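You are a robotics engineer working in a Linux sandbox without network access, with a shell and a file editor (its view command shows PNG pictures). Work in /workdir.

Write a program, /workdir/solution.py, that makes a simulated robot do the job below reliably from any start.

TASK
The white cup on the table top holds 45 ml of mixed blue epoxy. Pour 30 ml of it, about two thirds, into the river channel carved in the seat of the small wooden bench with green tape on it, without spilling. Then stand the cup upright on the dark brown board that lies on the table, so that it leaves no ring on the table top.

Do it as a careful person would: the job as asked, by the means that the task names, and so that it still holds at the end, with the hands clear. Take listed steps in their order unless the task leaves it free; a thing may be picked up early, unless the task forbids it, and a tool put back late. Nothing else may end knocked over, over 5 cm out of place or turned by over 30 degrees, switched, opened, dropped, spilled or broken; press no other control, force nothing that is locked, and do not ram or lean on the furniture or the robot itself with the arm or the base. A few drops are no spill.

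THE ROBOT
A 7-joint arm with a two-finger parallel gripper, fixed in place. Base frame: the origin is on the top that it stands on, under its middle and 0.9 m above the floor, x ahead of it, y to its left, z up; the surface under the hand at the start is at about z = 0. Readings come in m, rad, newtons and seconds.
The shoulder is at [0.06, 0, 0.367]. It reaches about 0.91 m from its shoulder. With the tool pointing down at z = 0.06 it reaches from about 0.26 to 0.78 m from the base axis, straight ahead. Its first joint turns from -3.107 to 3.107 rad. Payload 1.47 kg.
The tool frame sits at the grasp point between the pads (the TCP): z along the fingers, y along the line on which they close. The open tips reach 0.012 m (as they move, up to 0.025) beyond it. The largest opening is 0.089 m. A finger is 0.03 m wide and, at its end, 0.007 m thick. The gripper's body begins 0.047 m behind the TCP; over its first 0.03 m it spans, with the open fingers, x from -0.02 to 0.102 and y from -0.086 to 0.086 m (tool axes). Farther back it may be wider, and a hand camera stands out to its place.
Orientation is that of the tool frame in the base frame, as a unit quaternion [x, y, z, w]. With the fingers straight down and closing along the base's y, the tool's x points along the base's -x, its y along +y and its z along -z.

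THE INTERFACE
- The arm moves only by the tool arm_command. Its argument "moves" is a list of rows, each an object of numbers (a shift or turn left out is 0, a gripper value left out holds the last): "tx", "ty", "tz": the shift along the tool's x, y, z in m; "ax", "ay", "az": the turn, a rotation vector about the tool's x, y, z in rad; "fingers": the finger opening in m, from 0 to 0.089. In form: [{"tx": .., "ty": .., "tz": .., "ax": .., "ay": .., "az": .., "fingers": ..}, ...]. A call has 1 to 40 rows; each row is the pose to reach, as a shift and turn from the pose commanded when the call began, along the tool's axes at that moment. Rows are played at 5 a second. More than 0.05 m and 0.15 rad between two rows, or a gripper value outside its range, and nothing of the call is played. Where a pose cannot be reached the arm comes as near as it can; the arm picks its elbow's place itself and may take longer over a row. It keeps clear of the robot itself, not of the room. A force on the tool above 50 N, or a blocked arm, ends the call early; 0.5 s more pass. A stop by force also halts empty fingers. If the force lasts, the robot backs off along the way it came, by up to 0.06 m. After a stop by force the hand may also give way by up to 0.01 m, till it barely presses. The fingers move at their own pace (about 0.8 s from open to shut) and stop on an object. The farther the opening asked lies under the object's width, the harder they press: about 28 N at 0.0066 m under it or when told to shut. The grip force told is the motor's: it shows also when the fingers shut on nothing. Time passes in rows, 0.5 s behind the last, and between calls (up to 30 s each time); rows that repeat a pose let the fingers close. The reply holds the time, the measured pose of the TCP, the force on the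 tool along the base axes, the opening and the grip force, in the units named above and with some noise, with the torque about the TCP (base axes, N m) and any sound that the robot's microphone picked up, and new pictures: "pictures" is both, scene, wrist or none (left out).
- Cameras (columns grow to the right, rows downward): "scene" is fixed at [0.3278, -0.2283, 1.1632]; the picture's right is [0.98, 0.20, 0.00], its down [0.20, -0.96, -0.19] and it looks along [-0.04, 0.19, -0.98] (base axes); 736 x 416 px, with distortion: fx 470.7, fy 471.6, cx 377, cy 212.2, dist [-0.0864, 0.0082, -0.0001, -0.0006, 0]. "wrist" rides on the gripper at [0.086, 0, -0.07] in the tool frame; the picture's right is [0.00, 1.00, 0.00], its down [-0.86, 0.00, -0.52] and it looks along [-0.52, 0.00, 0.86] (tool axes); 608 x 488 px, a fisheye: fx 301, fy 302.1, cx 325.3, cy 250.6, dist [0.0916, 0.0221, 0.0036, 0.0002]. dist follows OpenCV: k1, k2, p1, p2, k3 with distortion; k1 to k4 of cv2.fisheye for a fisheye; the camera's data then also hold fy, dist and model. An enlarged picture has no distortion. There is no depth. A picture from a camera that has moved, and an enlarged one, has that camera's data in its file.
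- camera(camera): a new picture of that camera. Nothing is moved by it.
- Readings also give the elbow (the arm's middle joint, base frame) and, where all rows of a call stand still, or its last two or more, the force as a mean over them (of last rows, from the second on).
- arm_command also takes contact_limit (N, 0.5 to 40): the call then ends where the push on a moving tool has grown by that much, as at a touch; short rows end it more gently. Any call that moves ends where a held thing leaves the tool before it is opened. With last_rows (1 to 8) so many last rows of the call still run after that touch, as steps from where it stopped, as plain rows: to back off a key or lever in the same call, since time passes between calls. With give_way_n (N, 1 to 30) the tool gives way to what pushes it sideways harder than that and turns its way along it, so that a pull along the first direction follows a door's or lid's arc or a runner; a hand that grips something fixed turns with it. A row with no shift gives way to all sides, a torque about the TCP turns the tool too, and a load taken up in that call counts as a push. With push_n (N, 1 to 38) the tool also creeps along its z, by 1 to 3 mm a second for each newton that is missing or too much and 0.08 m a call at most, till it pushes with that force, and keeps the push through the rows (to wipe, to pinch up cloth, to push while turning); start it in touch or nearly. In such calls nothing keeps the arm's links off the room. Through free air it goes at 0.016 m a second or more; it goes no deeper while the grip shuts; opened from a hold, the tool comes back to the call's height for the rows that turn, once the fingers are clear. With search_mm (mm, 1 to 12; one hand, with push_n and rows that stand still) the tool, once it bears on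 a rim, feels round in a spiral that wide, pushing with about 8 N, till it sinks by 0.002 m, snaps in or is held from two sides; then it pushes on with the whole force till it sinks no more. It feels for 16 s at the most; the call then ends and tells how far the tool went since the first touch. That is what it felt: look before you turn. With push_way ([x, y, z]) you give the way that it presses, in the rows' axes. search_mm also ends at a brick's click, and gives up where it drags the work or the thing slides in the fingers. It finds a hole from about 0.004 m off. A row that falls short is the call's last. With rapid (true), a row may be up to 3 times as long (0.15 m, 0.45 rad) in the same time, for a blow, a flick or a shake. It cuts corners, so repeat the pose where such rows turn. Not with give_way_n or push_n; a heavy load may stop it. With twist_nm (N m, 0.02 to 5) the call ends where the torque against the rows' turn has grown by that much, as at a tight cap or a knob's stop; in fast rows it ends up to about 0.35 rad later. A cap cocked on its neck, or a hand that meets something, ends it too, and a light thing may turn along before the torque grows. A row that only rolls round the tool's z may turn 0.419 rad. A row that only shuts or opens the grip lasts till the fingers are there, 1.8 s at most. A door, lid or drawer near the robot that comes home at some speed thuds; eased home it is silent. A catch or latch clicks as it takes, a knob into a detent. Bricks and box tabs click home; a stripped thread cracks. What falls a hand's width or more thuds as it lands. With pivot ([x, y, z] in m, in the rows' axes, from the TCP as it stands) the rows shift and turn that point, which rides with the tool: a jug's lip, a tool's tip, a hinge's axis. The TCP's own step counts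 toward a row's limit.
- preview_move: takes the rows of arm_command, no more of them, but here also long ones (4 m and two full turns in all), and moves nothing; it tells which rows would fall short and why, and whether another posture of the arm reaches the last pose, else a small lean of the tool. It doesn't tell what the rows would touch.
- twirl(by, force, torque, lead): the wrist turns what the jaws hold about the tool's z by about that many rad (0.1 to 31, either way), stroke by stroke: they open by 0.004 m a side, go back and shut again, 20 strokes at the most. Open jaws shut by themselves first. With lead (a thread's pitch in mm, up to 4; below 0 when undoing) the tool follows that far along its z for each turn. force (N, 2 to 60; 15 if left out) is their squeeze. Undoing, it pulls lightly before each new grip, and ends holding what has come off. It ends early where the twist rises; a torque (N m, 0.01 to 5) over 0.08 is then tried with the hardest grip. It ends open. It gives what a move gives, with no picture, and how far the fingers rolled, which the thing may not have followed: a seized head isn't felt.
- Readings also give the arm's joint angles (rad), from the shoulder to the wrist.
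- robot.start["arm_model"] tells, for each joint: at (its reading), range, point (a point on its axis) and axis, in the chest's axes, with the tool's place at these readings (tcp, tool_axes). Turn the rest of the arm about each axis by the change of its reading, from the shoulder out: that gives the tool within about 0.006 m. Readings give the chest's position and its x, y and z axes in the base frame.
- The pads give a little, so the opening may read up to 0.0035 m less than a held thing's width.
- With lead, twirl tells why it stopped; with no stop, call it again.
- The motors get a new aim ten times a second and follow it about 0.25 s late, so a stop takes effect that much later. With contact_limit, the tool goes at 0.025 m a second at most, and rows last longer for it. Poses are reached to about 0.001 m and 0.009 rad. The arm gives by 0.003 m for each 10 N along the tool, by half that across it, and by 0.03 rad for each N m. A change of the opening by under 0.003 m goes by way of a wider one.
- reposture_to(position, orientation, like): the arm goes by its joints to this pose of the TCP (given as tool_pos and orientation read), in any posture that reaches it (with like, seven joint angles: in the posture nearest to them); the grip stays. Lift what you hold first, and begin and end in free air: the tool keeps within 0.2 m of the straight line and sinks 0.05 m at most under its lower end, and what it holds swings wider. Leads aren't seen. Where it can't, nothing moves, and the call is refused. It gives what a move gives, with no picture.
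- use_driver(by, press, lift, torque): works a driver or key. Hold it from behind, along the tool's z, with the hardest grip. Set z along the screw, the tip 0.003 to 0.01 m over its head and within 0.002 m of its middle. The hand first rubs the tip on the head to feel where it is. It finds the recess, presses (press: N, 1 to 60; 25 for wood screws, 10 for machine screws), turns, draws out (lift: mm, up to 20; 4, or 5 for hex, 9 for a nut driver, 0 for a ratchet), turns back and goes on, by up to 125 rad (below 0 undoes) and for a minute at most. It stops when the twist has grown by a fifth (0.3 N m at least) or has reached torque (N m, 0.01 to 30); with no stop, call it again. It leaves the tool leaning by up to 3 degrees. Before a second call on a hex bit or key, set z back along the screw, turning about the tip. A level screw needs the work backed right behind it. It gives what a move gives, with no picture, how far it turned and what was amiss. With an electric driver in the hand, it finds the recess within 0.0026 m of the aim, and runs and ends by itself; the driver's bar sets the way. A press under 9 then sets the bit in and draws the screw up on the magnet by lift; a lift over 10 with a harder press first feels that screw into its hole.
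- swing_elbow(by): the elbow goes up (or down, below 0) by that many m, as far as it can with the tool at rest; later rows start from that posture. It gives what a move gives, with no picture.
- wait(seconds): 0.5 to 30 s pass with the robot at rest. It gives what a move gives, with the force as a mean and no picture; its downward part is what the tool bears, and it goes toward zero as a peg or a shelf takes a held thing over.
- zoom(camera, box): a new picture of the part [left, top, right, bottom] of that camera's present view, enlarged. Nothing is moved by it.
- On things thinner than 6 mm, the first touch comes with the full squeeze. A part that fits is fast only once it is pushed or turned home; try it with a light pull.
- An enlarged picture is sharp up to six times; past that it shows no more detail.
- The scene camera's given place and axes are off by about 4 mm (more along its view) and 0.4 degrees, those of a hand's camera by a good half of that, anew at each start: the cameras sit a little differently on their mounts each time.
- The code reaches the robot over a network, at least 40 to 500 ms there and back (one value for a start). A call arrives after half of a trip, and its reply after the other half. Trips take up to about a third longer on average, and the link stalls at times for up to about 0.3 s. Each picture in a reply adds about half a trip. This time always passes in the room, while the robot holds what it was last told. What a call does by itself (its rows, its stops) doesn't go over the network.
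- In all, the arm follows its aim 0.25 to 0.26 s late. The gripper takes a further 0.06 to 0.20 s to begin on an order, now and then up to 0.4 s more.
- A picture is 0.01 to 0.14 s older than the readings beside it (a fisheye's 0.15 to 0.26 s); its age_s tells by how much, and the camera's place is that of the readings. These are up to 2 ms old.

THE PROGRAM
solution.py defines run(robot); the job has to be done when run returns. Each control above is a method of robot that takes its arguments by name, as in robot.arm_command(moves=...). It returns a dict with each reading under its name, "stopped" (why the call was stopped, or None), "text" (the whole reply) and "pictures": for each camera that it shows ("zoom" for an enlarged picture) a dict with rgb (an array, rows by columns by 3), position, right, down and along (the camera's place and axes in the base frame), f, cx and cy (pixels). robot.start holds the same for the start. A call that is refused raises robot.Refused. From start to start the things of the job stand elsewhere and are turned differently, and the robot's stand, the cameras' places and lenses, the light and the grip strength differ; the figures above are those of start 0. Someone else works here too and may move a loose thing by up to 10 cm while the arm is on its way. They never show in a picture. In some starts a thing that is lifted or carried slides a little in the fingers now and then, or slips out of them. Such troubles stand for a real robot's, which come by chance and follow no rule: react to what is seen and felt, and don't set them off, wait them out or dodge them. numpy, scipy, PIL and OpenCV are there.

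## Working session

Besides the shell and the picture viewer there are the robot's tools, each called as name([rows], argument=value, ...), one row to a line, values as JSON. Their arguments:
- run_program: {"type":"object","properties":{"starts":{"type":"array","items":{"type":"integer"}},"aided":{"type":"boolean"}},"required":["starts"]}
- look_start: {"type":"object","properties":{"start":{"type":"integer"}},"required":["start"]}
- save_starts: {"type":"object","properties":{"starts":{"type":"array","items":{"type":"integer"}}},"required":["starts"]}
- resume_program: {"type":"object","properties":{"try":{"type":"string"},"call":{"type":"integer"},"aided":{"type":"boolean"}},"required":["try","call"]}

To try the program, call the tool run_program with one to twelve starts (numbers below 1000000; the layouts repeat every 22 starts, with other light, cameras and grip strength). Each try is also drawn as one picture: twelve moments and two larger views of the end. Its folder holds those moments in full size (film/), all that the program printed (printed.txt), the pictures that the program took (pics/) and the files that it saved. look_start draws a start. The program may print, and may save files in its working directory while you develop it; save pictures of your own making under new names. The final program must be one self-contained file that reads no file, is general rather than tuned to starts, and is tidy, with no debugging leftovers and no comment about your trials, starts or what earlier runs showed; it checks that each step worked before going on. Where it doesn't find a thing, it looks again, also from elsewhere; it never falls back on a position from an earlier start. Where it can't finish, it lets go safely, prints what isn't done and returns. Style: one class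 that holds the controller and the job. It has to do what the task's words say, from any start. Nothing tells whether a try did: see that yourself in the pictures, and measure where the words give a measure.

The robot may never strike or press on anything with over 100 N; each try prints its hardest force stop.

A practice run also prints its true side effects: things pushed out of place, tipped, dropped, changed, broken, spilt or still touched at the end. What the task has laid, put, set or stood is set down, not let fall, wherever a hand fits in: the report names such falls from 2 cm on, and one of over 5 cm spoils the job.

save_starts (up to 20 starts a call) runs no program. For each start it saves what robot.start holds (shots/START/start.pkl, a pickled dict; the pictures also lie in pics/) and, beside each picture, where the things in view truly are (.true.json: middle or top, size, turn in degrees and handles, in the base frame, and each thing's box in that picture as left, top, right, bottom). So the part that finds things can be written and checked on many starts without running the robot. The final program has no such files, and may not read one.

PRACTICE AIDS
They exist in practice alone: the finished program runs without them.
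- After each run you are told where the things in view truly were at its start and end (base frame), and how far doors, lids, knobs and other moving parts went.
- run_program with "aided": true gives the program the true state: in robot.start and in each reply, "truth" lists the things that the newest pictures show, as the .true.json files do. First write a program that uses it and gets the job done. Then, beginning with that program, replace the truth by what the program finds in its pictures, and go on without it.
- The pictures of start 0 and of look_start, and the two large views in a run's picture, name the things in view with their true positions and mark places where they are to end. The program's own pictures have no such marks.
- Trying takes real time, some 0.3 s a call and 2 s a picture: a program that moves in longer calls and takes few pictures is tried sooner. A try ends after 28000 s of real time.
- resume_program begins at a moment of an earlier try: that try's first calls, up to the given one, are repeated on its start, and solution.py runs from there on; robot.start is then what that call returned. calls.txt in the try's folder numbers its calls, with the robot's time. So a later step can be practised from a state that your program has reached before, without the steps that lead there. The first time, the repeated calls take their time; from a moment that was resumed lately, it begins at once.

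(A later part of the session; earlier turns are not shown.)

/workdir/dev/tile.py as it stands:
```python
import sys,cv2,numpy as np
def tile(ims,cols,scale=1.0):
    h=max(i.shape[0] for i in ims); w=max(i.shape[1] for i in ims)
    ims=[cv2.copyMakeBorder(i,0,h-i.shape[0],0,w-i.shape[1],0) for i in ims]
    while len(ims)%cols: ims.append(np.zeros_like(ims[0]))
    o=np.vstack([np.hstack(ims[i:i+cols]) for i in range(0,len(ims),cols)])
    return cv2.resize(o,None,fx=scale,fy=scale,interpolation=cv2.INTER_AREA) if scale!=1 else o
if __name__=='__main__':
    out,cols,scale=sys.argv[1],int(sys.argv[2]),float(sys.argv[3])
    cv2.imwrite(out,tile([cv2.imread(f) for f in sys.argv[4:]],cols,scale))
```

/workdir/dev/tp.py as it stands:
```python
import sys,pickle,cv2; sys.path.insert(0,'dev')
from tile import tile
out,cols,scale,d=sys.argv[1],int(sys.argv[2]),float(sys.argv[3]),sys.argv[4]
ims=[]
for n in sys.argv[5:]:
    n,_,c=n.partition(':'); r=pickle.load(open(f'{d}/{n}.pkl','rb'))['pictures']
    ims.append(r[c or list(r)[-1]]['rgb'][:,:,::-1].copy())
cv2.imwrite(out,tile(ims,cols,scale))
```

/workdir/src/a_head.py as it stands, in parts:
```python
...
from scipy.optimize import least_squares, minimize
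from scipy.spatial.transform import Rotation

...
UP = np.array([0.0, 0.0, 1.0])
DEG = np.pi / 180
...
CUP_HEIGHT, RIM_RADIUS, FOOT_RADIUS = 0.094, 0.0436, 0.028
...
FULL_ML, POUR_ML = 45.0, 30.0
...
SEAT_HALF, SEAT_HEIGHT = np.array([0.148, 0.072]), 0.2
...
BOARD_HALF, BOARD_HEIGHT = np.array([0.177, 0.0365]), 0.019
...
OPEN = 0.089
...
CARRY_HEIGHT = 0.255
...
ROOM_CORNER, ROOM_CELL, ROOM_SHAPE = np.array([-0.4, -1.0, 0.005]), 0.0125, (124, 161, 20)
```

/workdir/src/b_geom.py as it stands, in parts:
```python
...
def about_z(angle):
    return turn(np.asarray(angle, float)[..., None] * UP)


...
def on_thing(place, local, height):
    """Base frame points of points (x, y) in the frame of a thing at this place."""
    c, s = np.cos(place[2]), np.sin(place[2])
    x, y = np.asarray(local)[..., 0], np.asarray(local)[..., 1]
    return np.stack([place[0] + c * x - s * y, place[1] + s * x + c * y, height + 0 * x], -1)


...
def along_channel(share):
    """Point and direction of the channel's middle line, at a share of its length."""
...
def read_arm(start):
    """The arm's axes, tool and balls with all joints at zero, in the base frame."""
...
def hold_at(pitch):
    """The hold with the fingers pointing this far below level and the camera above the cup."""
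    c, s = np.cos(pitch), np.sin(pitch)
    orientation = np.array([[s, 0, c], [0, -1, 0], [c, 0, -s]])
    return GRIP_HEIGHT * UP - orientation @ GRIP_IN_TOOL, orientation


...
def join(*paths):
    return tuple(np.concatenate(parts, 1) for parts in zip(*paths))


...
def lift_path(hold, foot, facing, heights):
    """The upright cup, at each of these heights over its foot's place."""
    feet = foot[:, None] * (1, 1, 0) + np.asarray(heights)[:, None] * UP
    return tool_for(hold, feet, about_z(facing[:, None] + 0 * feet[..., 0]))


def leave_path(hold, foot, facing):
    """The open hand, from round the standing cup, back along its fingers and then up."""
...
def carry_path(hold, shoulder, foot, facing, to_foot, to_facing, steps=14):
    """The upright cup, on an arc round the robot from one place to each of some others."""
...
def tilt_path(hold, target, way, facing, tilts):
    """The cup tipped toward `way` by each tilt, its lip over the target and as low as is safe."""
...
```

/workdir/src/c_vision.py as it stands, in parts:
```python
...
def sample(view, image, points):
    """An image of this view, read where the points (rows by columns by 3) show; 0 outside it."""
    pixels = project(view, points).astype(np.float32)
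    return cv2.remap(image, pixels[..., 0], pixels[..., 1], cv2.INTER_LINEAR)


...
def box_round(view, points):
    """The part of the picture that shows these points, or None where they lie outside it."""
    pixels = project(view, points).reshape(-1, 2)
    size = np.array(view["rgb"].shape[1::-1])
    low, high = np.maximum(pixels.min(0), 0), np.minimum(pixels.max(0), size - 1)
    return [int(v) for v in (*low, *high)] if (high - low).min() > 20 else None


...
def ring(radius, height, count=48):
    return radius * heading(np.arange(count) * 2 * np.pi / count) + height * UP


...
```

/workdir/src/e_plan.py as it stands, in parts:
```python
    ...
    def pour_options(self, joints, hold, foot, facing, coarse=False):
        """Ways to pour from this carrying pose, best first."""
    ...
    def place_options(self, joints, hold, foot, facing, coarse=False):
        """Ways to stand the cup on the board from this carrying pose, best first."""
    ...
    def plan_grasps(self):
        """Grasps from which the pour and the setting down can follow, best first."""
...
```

View /workdir/out/a.png

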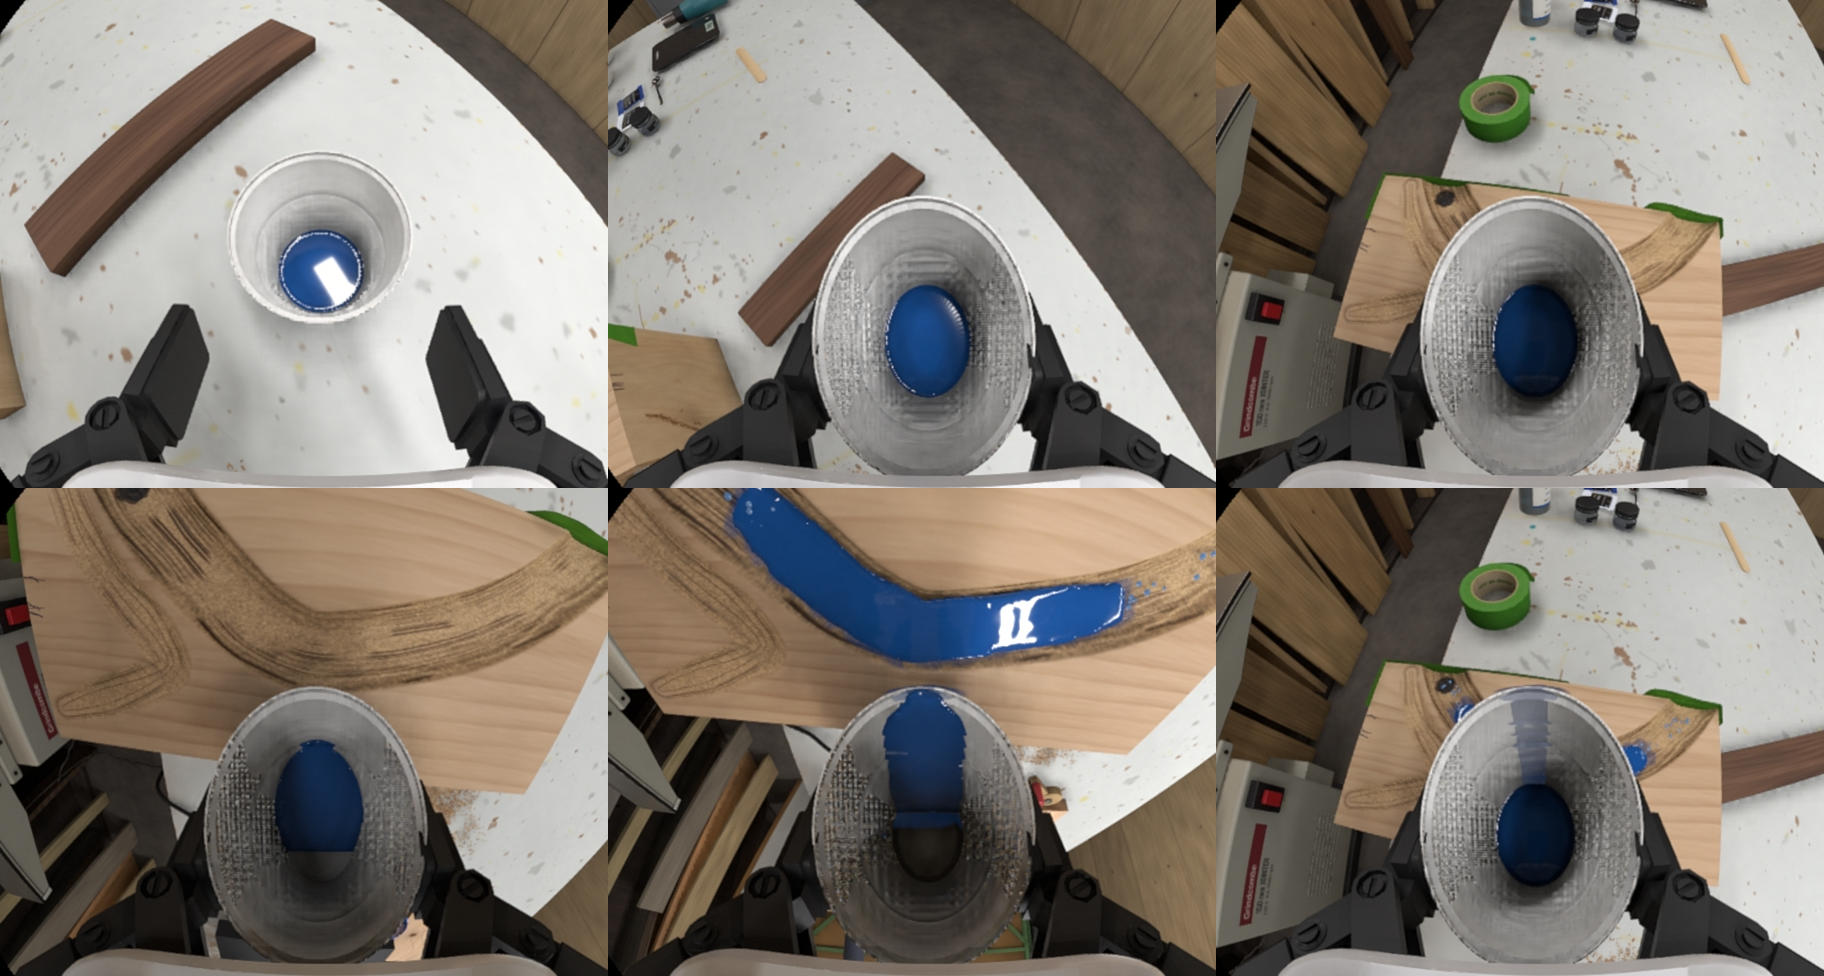

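```bash
cd /workdir; cat > src/d_class.py <<'E'


# ---------------------------------------------------------------- the controller and the job

class EpoxyJob:
    """Moves the arm, looks, plans and does the job. A step that fails raises RuntimeError."""

    def __init__(self, robot):
        self.robot = robot
        self.arm = read_arm(robot.start)
        self.cup = self.bench = self.board = None
        self.clutter = np.ones(ROOM_SHAPE)
        self.hold = None
        self.volume = FULL_ML
        self.read(robot.start)

    # ------------------------------------------------------------ moving

    def read(self, reply):
        self.reply = reply
        self.position = np.array(reply["tool_pos"], float)
        self.orientation = Rotation.from_quat(reply["orientation"]).as_matrix()
        self.joints = np.array(reply["joint angles"], float)

    def play(self, positions, orientations, **options):
        """One call that passes through these poses, a row for each."""
        shifts = (positions - self.position) @ self.orientation
        turns = Rotation.from_matrix(self.orientation.T @ orientations).as_rotvec()
        rows = [dict(zip(("tx", "ty", "tz", "ax", "ay", "az"), map(float, row)))
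                for row in np.hstack([shifts, turns])]
        self.read(self.robot.arm_command(moves=rows, **options))
        return self.reply["stopped"]

    def move(self, positions, orientations, stride=0.04, swing=0.12, **options):
        """Follow a path with eased starts and stops. Gives the reason if it ends early."""
        positions = np.vstack([self.position, np.reshape(positions, (-1, 3))])
        turns = Rotation.from_matrix(np.vstack([[self.orientation], np.reshape(orientations, (-1, 3, 3))]))
        lengths = np.maximum(np.linalg.norm(np.diff(positions, axis=0), axis=1) / stride,
                             (turns[:-1].inv() * turns[1:]).magnitude() / swing)
        run = np.r_[0, np.cumsum(lengths + 1e-6)]
        ends = np.linspace(0, run[-1], 1 + int(np.ceil(run[-1] / 32)))
        for begin, end in zip(ends, ends[1:]):
            count = int(np.ceil(end - begin)) + 3
            pace = np.minimum(np.minimum(np.arange(count), np.arange(count)[::-1]) + 1, 3)
            at = np.minimum(begin + (end - begin) * np.cumsum(pace) / pace.sum(), end)
            stopped = self.play(np.stack([np.interp(at, run, axis) for axis in positions.T], 1),
                                Slerp(run, turns)(at).as_matrix(), **options)
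            if stopped:
                return stopped
        return None

    def grip(self, opening):
        self.read(self.robot.arm_command(moves=[{"fingers": float(opening)}] * 4))

    def pause(self, seconds):
        self.read(self.robot.wait(seconds=seconds))
E
sed -i 's/from scipy.spatial.transform import Rotation$/from scipy.spatial.transform import Rotation, Slerp/' src/a_head.py
cat > dev/x1.py <<'E'

    def snap(self, name, zoom=True):
        r = self.robot.camera(camera='wrist')
        out = {'pictures': dict(r['pictures']), 'pos': self.position, 'R': self.orientation, 'q': self.joints, 'truth': r.get('truth'), 'hold': self.hold, 'keys': list(r)}
        if zoom and self.hold is not None:
            att = self.orientation @ self.hold[1].T; foot = self.position - att @ self.hold[0]
            v = dict(r['pictures']['wrist']); v['position'] = np.array(v['position'])
            box = box_round(v, foot + ring(0.05, CUP_HEIGHT) @ att.T)
            out['pictures'].update(self.robot.zoom(camera='wrist', box=box)['pictures'])
        import pickle
        pickle.dump(out, open(name + '.pkl', 'wb'))
        s = ''
        if self.hold is not None:
            att = self.orientation @ self.hold[1].T; foot = self.position - att @ self.hold[0]
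            s = f'model centre {np.round(foot + att[:, 2] * .047, 4)} tilt {np.degrees(np.arccos(att[2, 2])):.2f}'
        print(name, self.reply['time_s'], self.reply['finger_gap'], self.reply['grip_force'], self.reply.get('mean force'), s,
              [(t['centre'], t['tilt'], t['foot_top_z']) for t in r['truth'] if 'cup' in t['name']], [l for l in self.reply['text'].split('\n') if 'heard' in l])

    def work(self):
        T = {t['name']: t for t in self.robot.start['truth']}
        self.cup = np.array(T['mixing cup']['centre'][:2])
        self.bench = np.r_[T['model bench']['centre'][:2], T['model bench']['yaw'] * DEG]
        self.board = np.r_[T['walnut offcut']['centre'][:2], (T['walnut offcut']['yaw'] + 90) * DEG]
        plan = self.plan_grasps()[0]
        print(plan)
        hold = hold_at(plan['pitch']); foot = np.r_[self.cup, 0.]; facing = np.array([plan['facing']])
        leave = leave_path(hold, foot[None], facing)
        self.read(self.robot.reposture_to(position=leave[0][0, -1].tolist(), orientation=Rotation.from_matrix(leave[1][0, -1]).as_quat().tolist(), like=plan['above'].tolist()))
        print(self.joints)
        self.snap('above')
        print(self.move(leave[0][0, :1:-1], leave[1][0, :1:-1]))
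        self.snap('standoff')
        print(self.move(leave[0][0, 0], leave[1][0, 0], stride=0.012))
        print(self.move(leave[0][0, 0], leave[1][0, 0], stride=0.012))
        self.hold = (about_z(-facing[0]) @ (self.position - foot), about_z(-facing[0]) @ self.orientation)
        self.snap('at')
        self.grip(0.075)
        self.snap('grip')
        up = lift_path(hold, foot[None], facing, [0.02, CARRY_HEIGHT])
        print(self.move(up[0][0, 0], up[1][0, 0], stride=0.008))
        self.snap('up2')
        print(self.move(up[0][0, 1], up[1][0, 1], stride=0.03))
        self.pause(2)
        self.snap('lift')
        foot = np.r_[self.cup, CARRY_HEIGHT]
        pour = self.pour_options(self.joints, hold, foot, facing[0])[0]
        print(pour)
        path = carry_path(hold, self.arm['points'][0], foot, facing[0], pour['foot'][None], np.array([pour['facing']]))
        print(self.move(path[0][0], path[1][0], stride=0.03, swing=0.1))
        self.snap('over')
        target = on_thing(self.bench, along_channel(np.array([pour['share']]))[0], SEAT_HEIGHT)
        now = 0
        def tilt(to, swing):
            nonlocal now
            p = tilt_path(self.hold, target, np.array([pour['way']]), np.array([pour['facing']]), np.linspace(now, to, 8)[1:] * DEG)
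            r = self.move(p[0][0], p[1][0], stride=0.02, swing=swing)
            if r: print(r)
            now = to
        for t in (20, 35, 45, 55, 62):
            tilt(t, 0.05); self.pause(2); self.snap(f'a{t}')
        for t in (66, 68, 70):
            tilt(t, 0.005); self.snap(f'p{t}'); self.pause(4); self.snap(f'p{t}w')
        for t in (62, 55, 45):
            tilt(t, 0.05); self.pause(3); self.snap(f'b{t}')
        tilt(0, 0.05); self.pause(3); self.snap('b0')
        tilt(66, 0.05)
        for t in (71.5, 73.2):
            tilt(t, 0.005); self.snap(f'p{t}'); self.pause(6); self.snap(f'p{t}w')
        for t in (66, 62, 55, 45):
            tilt(t, 0.05); self.pause(3); self.snap(f'c{t}')
        tilt(0, 0.05); self.pause(3); self.snap('c0')
        place = self.place_options(self.joints, hold, pour['foot'], pour['facing'])[0]
        print(place)
        path = carry_path(self.hold, self.arm['points'][0], pour['foot'], pour['facing'], place['foot'][None], np.array([place['facing']]))
        print(self.move(path[0][0], path[1][0], stride=0.03, swing=0.1))
        self.snap('overboard')
        down = lift_path(self.hold, place['foot'][None], np.array([place['facing']]), [0.12, BOARD_HEIGHT + 0.015, BOARD_HEIGHT - 0.006])
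        print(self.move(down[0][0, 0], down[1][0, 0])); self.snap('low1')
        print(self.move(down[0][0, 1], down[1][0, 1], stride=0.02)); self.snap('low2')
        print(self.move(down[0][0, 2], down[1][0, 2], stride=0.0015, contact_limit=1.5)); print(self.reply['text']); self.snap('down')
        self.grip(OPEN); self.snap('open')
        spot = place['foot'] * (1, 1, 0) + BOARD_HEIGHT * UP
        leave = leave_path(hold, spot[None], np.array([place['facing']]))
        self.hold = None
        print(self.move(leave[0][0, 2], leave[1][0, 2], stride=0.012)); self.snap('back')
        print(self.move(leave[0][0, 3:], leave[1][0, 3:])); self.snap('end')


def run(robot):
    EpoxyJob(robot).work()
E
cat src/a_head.py src/b_geom.py src/c_vision.py src/d_class.py src/e_plan.py dev/x1.py > solution.py; python3 -c "import solution"; python3 dev/t6.py 5 0 9
```

```text
5 4.4s n=3 tot 0.95 | grasp 0.10 pitch 45 rel 75 [-1.71  1.35  1.61  1.51 -0.68  1.19 -1.06] | pour 0.79 sh 0.52 side 30 | place 0.06 0.00
0 6.0s n=3 tot 1.14 | grasp 0.11 pitch 45 rel 90 [ 0.18  0.6  -0.39  1.39  0.93  1.59 -2.15] | pour 0.83 sh 0.52 side 0 | place 0.20 0.00
9 5.2s n=3 tot 1.02 | grasp 0.11 pitch 45 rel 90 [-0.35  0.42 -0.37  1.66  0.86  1.52 -2.21] | pour 0.85 sh 0.52 side 30 | place 0.05 0.00
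```

run_program(starts=[5], aided=true)

```text
start 5: the program ran to its end; ended at 227 s after 127 calls; force stops 0; side effects: none; picture: runs/009_start5/film.png
truly, at the start (base frame, m): mixing cup middle [0.596, -0.327, 0.047], turned -164.0 degrees; model bench middle [0.696, 0.106, 0.1], turned 91.0 degrees; walnut offcut middle [0.804, -0.279, 0.01], turned 19.0 degrees; rasp disc middle [0.233, -0.057, 0.101], turned to 0.0 degrees (shut 0.0, open 360.0)
truly, at the end (base frame, m): mixing cup middle [0.808, -0.278, 0.066], turned 166.0 degrees; model bench middle [0.696, 0.106, 0.1], turned 91.0 degrees; walnut offcut middle [0.804, -0.279, 0.01], turned 19.0 degrees; short tape strip middle [0.762, -0.007, 0.183], turned 91.0 degrees
truly, parts that move: rasp disc turns from 0 (shut) to 360 (open) degrees: 0 at the start, 0 to 0 on the way, 0 at the end; cam clamp lever turns from 0 (shut) to 90 (open) degrees: 0 at the start, 0 to 0 on the way, 0 at the end
43] model centre [0.6982 0.0166 0.2591] tilt 73.28 [([0.698, 0.017, 0.258], 72, [0.187, 0.328])] []
c66 168.9 0.0767 4.6 [-0.07, 0.05, -0.38] model centre [0.6986 0.0136 0.2644] tilt 66.01 [([0.698, 0.014, 0.263], 64, [0.189, 0.336])] []
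c62 175.6 0.0767 4.0 [0.09, 0.01, -0.42] model centre [0.6974 0.0124 0.2662] tilt 62.13 [([0.697, 0.013, 0.264], 60, [0.19, 0.339])] []
c55 182.4 0.0767 4.4 [-0.01, 0.04, -0.41] model centre [0.6991 0.0109 0.2682] tilt 55.03 [([0.699, 0.012, 0.267], 53, [0.191, 0.342])] []
c45 189.5 0.0767 4.1 [0.01, 0.07, -0.42] model centre [0.6981 0.0098 0.2754] tilt 44.89 [([0.698, 0.011, 0.274], 43, [0.199, 0.349])] []
c0 199.0 0.0767 4.7 [-0.04, -0.11, -0.49] model centre [0.698  0.0308 0.3022] tilt 0.10 [([0.697, 0.033, 0.302], 2, [0.253, 0.351])] []
{'cost': np.float64(0.08364905617212881), 'along': np.float64(0.0), 'facing': np.float64(0.2617993877991494), 'foot': array([ 0.804, -0.279,  0.255])}
None
overboard 204.8 0.0774 4.8 None model centre [ 0.804  -0.2783  0.3019] tilt 0.26 [([0.806, -0.278, 0.302], 2, [0.253, 0.351])] []
None
low1 208.0 0.0768 4.6 None model centre [ 0.8048 -0.279   0.1676] tilt 0.21 [([0.806, -0.278, 0.167], 2, [0.118, 0.217])] []
None
low2 211.5 0.0768 4.7 None model centre [ 0.8039 -0.2796  0.0807] tilt 0.33 [([0.806, -0.279, 0.08], 2, [0.031, 0.13])] []
stopped in row 14: the force on the tool changed by as much as was asked; the commanded pose now lies on the row's line, as far along as the tool got
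time_s: 216.0
tool_pos: [0.7904, -0.2826, 0.0853]
orientation: [0.916, 0.118, 0.381, -0.053]
ft_force: [1.1, -0.3, 0.8]
torque: [-0.04, 0.01, 0.01]
finger_gap: 0.0775
grip_force: 5.0
joint angles: [-1.037, 1.557, 1.061, 1.119, -0.848, 0.387, -0.604]
elbow: [0.246, -0.2315, 0.3472]
joints allow a turn about the tool's z of: [4.538, -2.443]
chest position: [0.0001, -0.0, 0.3669]
chest axes: [[1.0, 0.0, 0.0], [0.0, 1.0, 0.0], [0.0, 0.0, 1.0]]
stopped in row 14: the force on the tool changed by as much as was asked; the commanded pose now lies on the row's line, as far along as the tool got
down 216.0 0.0775 5.0 None model centre [ 0.8053 -0.2792  0.0671] tilt 0.26 [([0.807, -0.278, 0.067], 2, [0.018, 0.116])] []
open 218.9 0.0884 0.0 [0.0, 0.06, -0.14] model centre [ 0.8053 -0.2792  0.0671] tilt 0.26 [([0.808, -0.278, 0.066], 0, [0.019, 0.114])] []
None
back 222.7 0.0884 0.1 None  [([0.808, -0.278, 0.066], 0, [0.019, 0.114])] []
None
end 225.9 0.0884 0.0 None  [([0.808, -0.278, 0.066], 0, [0.019, 0.114])] []
```

```bash
cd /workdir; grep -v '^None' runs/009_start5/printed.txt | cut -c1-200 | head -36; python3 dev/tp.py out/a.png 4 0.78 runs/009_start5 standoff grip lift a45 a62 p70w b62 b45 b0 p73.2w c62 c0
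```

```text
{'cost': np.float64(0.09955238768064474), 'pitch': 0.7853981633974483, 'facing': np.float64(0.7611195794547976), 'above': array([-1.76626533,  1.30795962,  1.65478259,  1.43076593, -0.6237625 ,
        1.31357409, -1.12245193]), 'lifted': array([-1.70984651,  1.34926444,  1.61308748,  1.51135353, -0.68369492,
        1.1885231 , -1.06467682]), 'total': np.float64(0.9479485951054671), 'pour': {'cost': np.float64(0.7853955203031631), 'share': np.float64(0.52), 'way': np.float64(1.7821660357381863), 'facing':
        1.05446526, -0.94488932])}, 'place': {'cost': np.float64(0.06300068712165924), 'along': np.float64(0.0), 'facing': np.float64(0.2617993877991494), 'foot': array([ 0.804, -0.279,  0.255])}}
[-1.77   1.267  1.613  1.436 -0.567  1.29  -1.152]
above 9.4 0.0891 0.1 None  [([0.596, -0.327, 0.047], 0, [0.0, 0.095])] []
standoff 12.7 0.0891 0.0 None  [([0.596, -0.327, 0.047], 0, [0.0, 0.095])] []
at 17.7 0.0891 0.0 None model centre [ 0.596 -0.327  0.047] tilt 0.00 [([0.596, -0.327, 0.047], 0, [0.0, 0.095])] []
grip 20.6 0.0771 5.4 [-0.24, -0.03, 0.96] model centre [ 0.5958 -0.3277  0.0478] tilt 0.00 [([0.596, -0.327, 0.047], 0, [0.0, 0.095])] []
up2 23.6 0.0768 4.9 None model centre [ 0.5968 -0.3269  0.0671] tilt 0.15 [([0.597, -0.326, 0.066], 0, [0.019, 0.114])] []
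lift 30.5 0.0768 4.5 [0.03, -0.06, -0.82] model centre [ 0.5963 -0.3267  0.3012] tilt 0.55 [([0.597, -0.326, 0.301], 0, [0.253, 0.348])] []
{'cost': np.float64(0.7532842559022207), 'share': np.float64(0.44), 'way': np.float64(7.872409928260445), 'facing': np.float64(7.872409928260445), 'foot': array([0.69799271, 0.03064753, 0.255     ]), 
        1.45852783, -1.33919618])}
over 37.4 0.0768 4.1 None model centre [0.6991 0.0295 0.303 ] tilt 0.13 [([0.699, 0.03, 0.303], 0, [0.255, 0.35])] []
a20 44.0 0.0768 4.2 [0.12, -0.08, -0.53] model centre [0.6988 0.0179 0.2944] tilt 19.99 [([0.698, 0.018, 0.293], 20, [0.229, 0.358])] []
a35 50.5 0.0768 4.5 [-0.09, -0.07, -0.56] model centre [0.6987 0.0114 0.2833] tilt 35.00 [([0.698, 0.012, 0.282], 35, [0.21, 0.355])] []
a45 56.6 0.0768 4.8 [0.1, 0.02, -0.39] model centre [0.6982 0.0103 0.2754] tilt 45.29 [([0.698, 0.01, 0.274], 45, [0.199, 0.349])] []
a55 62.7 0.0768 4.5 [0.07, -0.01, -0.51] model centre [0.6983 0.011  0.2693] tilt 54.70 [([0.698, 0.011, 0.268], 55, [0.193, 0.344])] []
a62 68.6 0.0768 4.7 [-0.02, -0.05, -0.75] model centre [0.6977 0.012  0.2653] tilt 61.81 [([0.697, 0.012, 0.264], 62, [0.19, 0.339])] []
p66 74.0 0.0768 4.7 None model centre [0.6983 0.0133 0.2644] tilt 66.07 [([0.698, 0.013, 0.263], 66, [0.19, 0.336])] []
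p66w 79.9 0.0768 5.3 [-0.03, 0.04, -0.68] model centre [0.6983 0.0132 0.2644] tilt 66.07 [([0.698, 0.013, 0.263], 66, [0.19, 0.336])] []
p68 83.9 0.0768 5.0 None model centre [0.6988 0.0149 0.2624] tilt 67.98 [([0.698, 0.015, 0.261], 67, [0.189, 0.334])] []
p68w 89.8 0.0768 4.4 [0.02, -0.06, -0.62] model centre [0.6988 0.0149 0.2625] tilt 67.98 [([0.698, 0.015, 0.261], 67, [0.189, 0.334])] []
p70 93.8 0.0768 4.1 None model centre [0.6985 0.0156 0.2619] tilt 69.88 [([0.698, 0.015, 0.261], 69, [0.189, 0.332])] []
p70w 99.7 0.0768 4.5 [0.06, 0.15, -0.59] model centre [0.6985 0.0156 0.2619] tilt 69.88 [([0.698, 0.015, 0.261], 69, [0.189, 0.332])] []
b62 106.5 0.0768 4.3 [0.07, 0.01, -0.54] model centre [0.6983 0.0112 0.2664] tilt 62.38 [([0.698, 0.012, 0.265], 61, [0.191, 0.339])] []
b55 113.4 0.0768 4.9 [0.06, 0.03, -0.65] model centre [0.6983 0.0116 0.268 ] tilt 54.95 [([0.698, 0.012, 0.267], 54, [0.191, 0.342])] []
b45 120.5 0.0768 4.7 [-0.06, 0.02, -0.62] model centre [0.6987 0.0097 0.2753] tilt 44.89 [([0.698, 0.01, 0.274], 44, [0.199, 0.349])] []
b0 129.9 0.0768 4.5 [0.05, 0.06, -0.47] model centre [0.6974 0.0314 0.3019] tilt 0.25 [([0.697, 0.033, 0.302], 1, [0.253, 0.35])] []
p71.5 142.4 0.0768 4.4 None model centre [0.6986 0.0163 0.2609] tilt 71.36 [([0.698, 0.016, 0.259], 70, [0.188, 0.331])] []
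p71.5w 150.3 0.077 4.3 [-0.1, -0.16, -0.6] model centre [0.6986 0.0163 0.2609] tilt 71.36 [([0.698, 0.016, 0.259], 70, [0.188, 0.331])] []
p73.2 154.2 0.077 4.8 None model centre [0.6982 0.0165 0.259 ] tilt 73.28 [([0.698, 0.017, 0.258], 72, [0.187, 0.328])] []
p73.2w 162.0 0.0767 4.4 [0.04, -0.07, -0.43] model centre [0.6982 0.0166 0.2591] tilt 73.28 [([0.698, 0.017, 0.258], 72, [0.187, 0.328])] []
c66 168.9 0.0767 4.6 [-0.07, 0.05, -0.38] model centre [0.6986 0.0136 0.2644] tilt 66.01 [([0.698, 0.014, 0.263], 64, [0.189, 0.336])] []
c62 175.6 0.0767 4.0 [0.09, 0.01, -0.42] model centre [0.6974 0.0124 0.2662] tilt 62.13 [([0.697, 0.013, 0.264], 60, [0.19, 0.339])] []
c55 182.4 0.0767 4.4 [-0.01, 0.04, -0.41] model centre [0.6991 0.0109 0.2682] tilt 55.03 [([0.699, 0.012, 0.267], 53, [0.191, 0.342])] []
```

View /workdir/out/a.png

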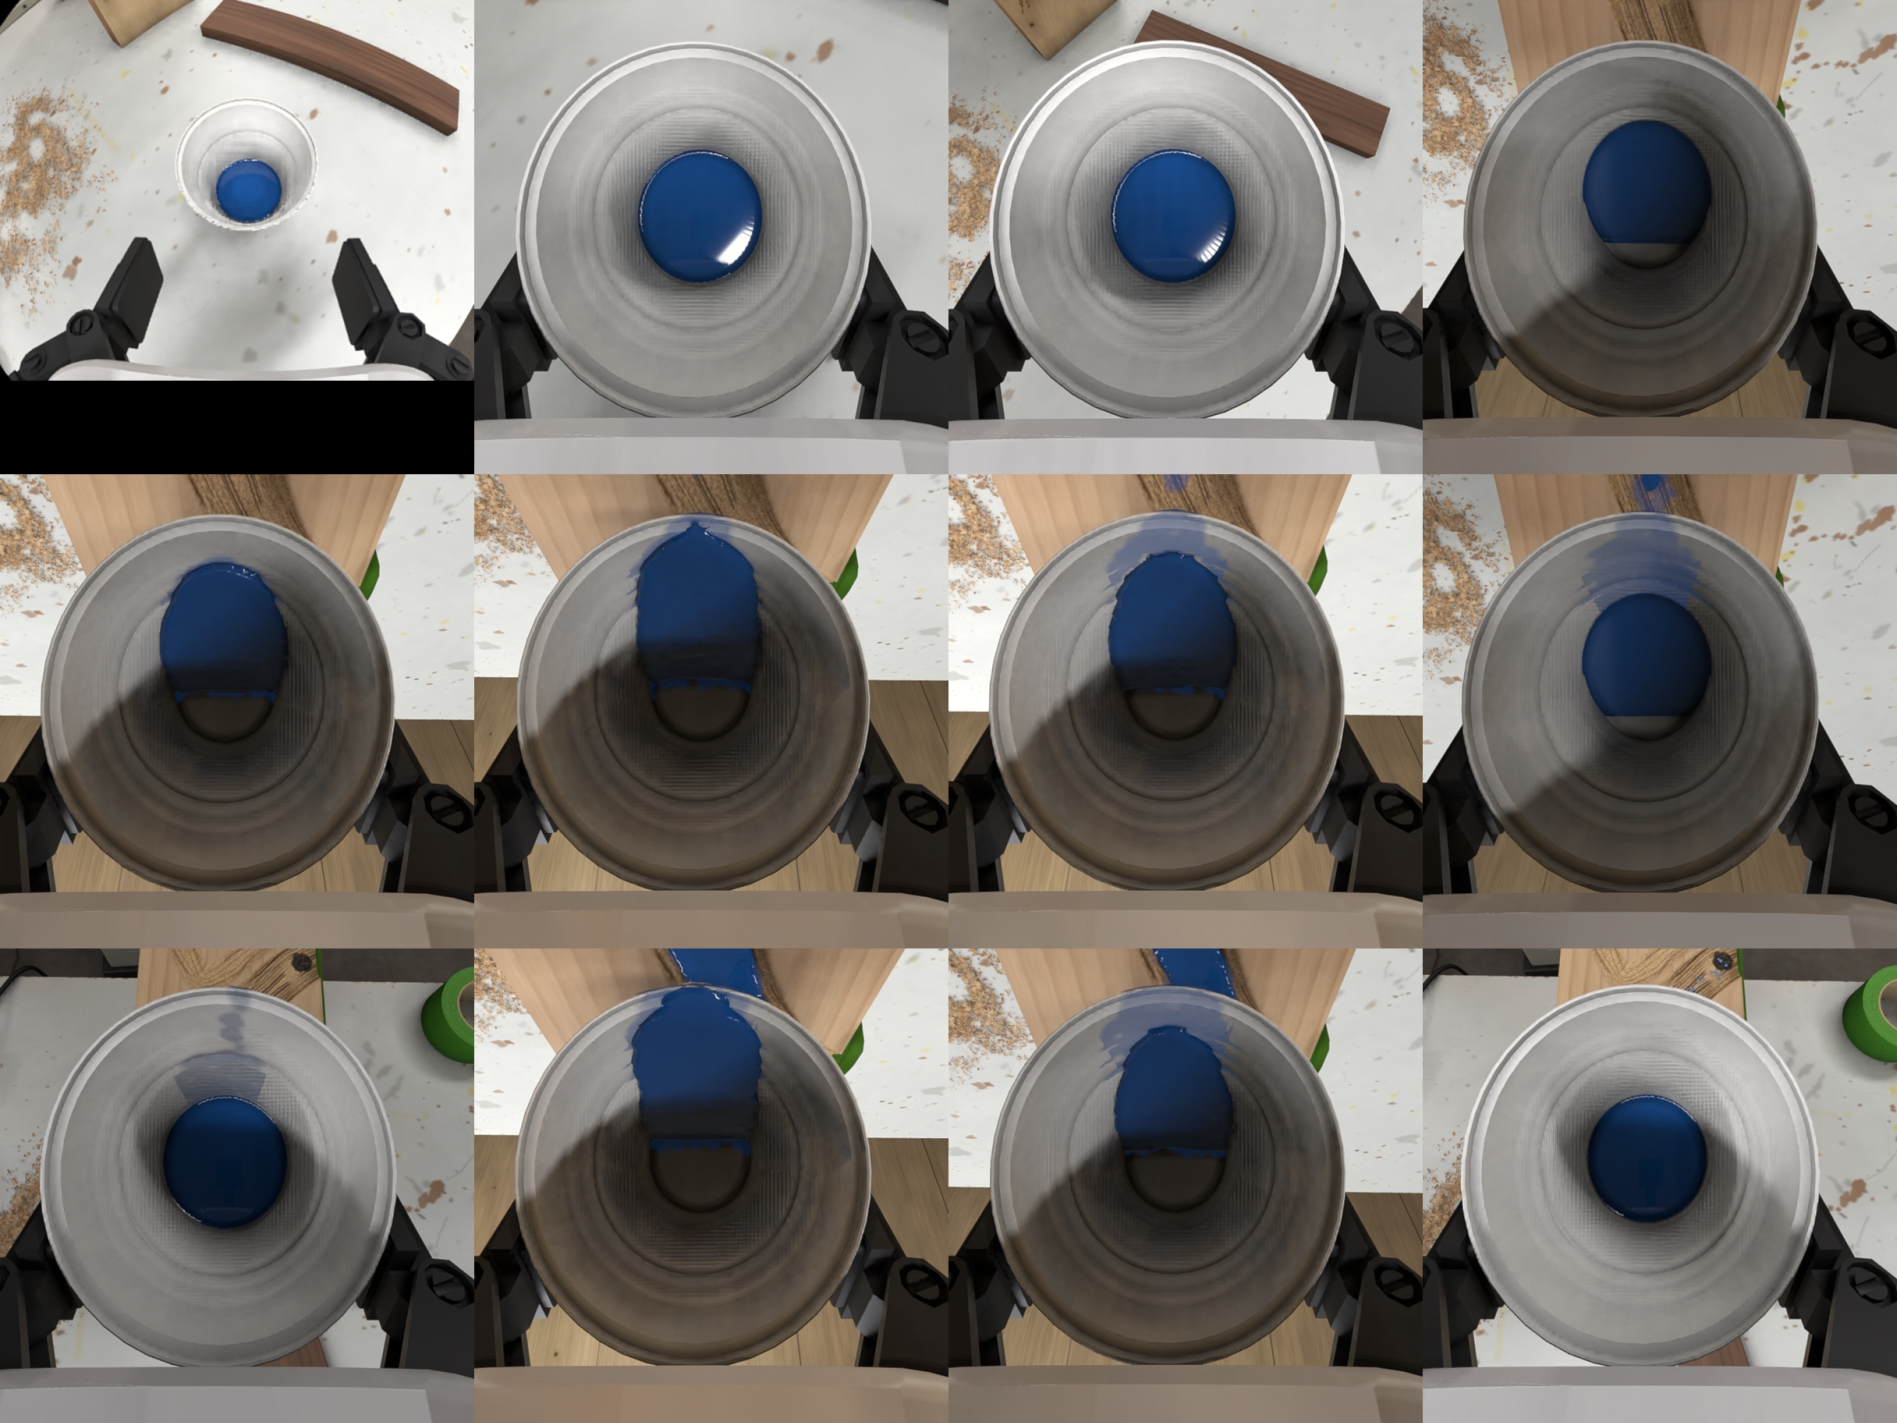

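View /workdir/runs/009_start5/film.png

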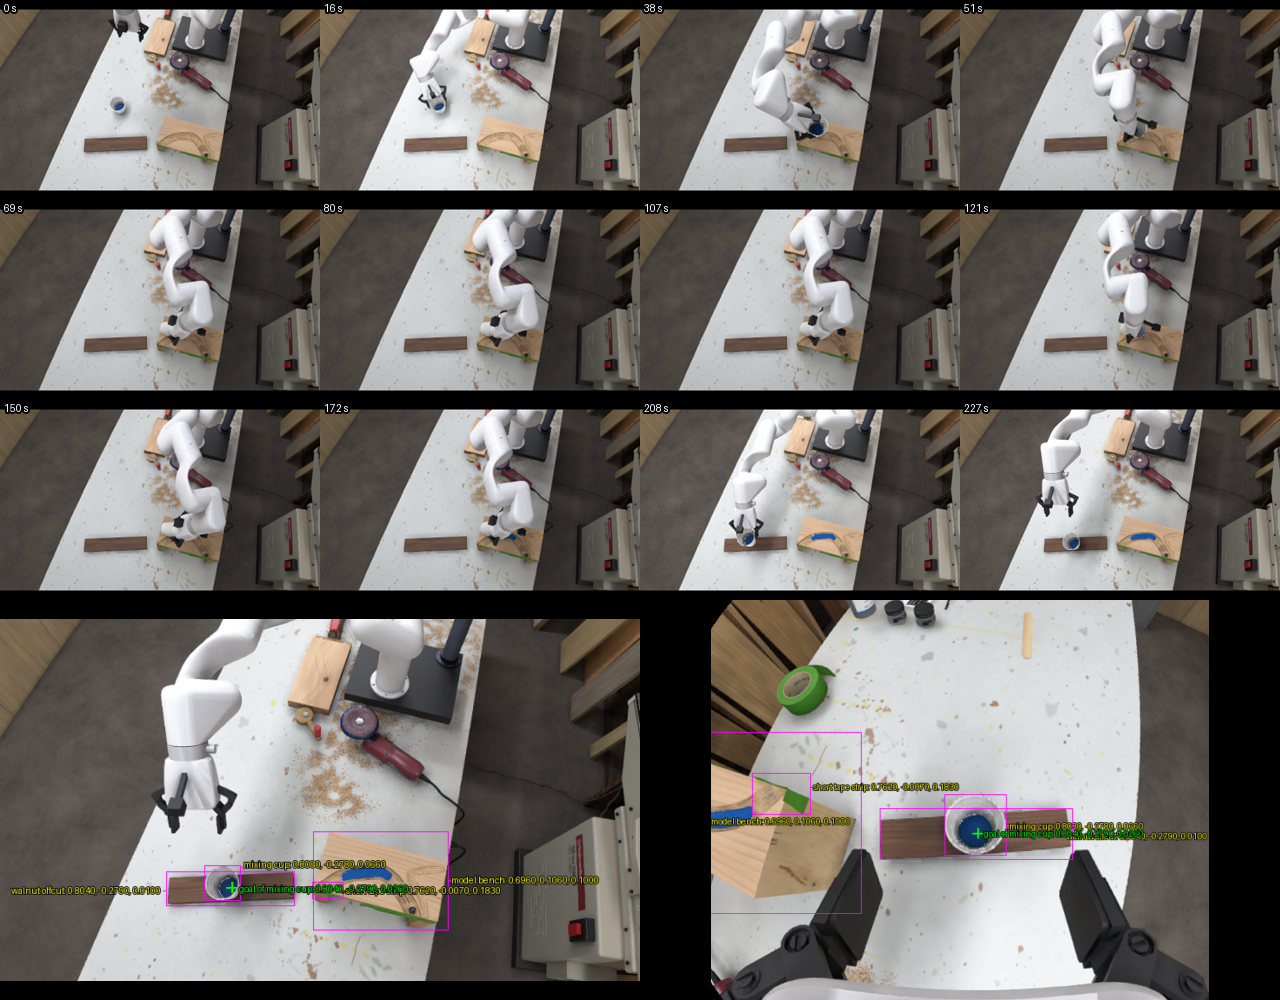

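```bash
cd /workdir; cat > dev/lib.py <<'E'
import pickle,sys,json,time,glob,os
exec(''.join(open(f).read() for f in ('src/a_head.py','src/b_geom.py','src/c_vision.py')),globals())
sys.path.insert(0,'dev')
from tile import tile
np.set_printoptions(precision=4,suppress=True,linewidth=200)
def load(f): return pickle.load(open(f,'rb'))
E
cat > dev/t8.py <<'E'
exec(open('dev/lib.py').read())
ims=[]
for n in ('grip','lift','a45','b45','c45','c0','low2'):
    d=load(f'runs/009_start5/{n}.pkl'); v=dict(d['pictures']['zoom']); v['position']=np.array(v['position'])
    att=d['R']@d['hold'][1].T; foot=d['pos']-att@d['hold'][0]
    if n=='grip': print(v['f'],v['rgb'].shape,(v['position']-foot)@att, d['keys'])
    r=np.arange(0.036,0.050,0.0001)
    P=np.stack([ring(x,0.0935,720) for x in r])
    ims.append(cv2.resize(sample(v,v['rgb'],foot+P@att.T)[:,:,::-1],None,fx=1.5,fy=1))
cv2.imwrite('out/a.png',tile(ims,1))
E
python3 dev/t8.py;  python3 dev/tp.py out/b.png 3 1 runs/009_start5 a35 a45 b45 c45 c55 c0
```

```text
414.5 (608, 608, 3) [-0.0052  0.0007  0.175 ] ['stopped', 'text', 'taken', 'truth', 'pictures']
```

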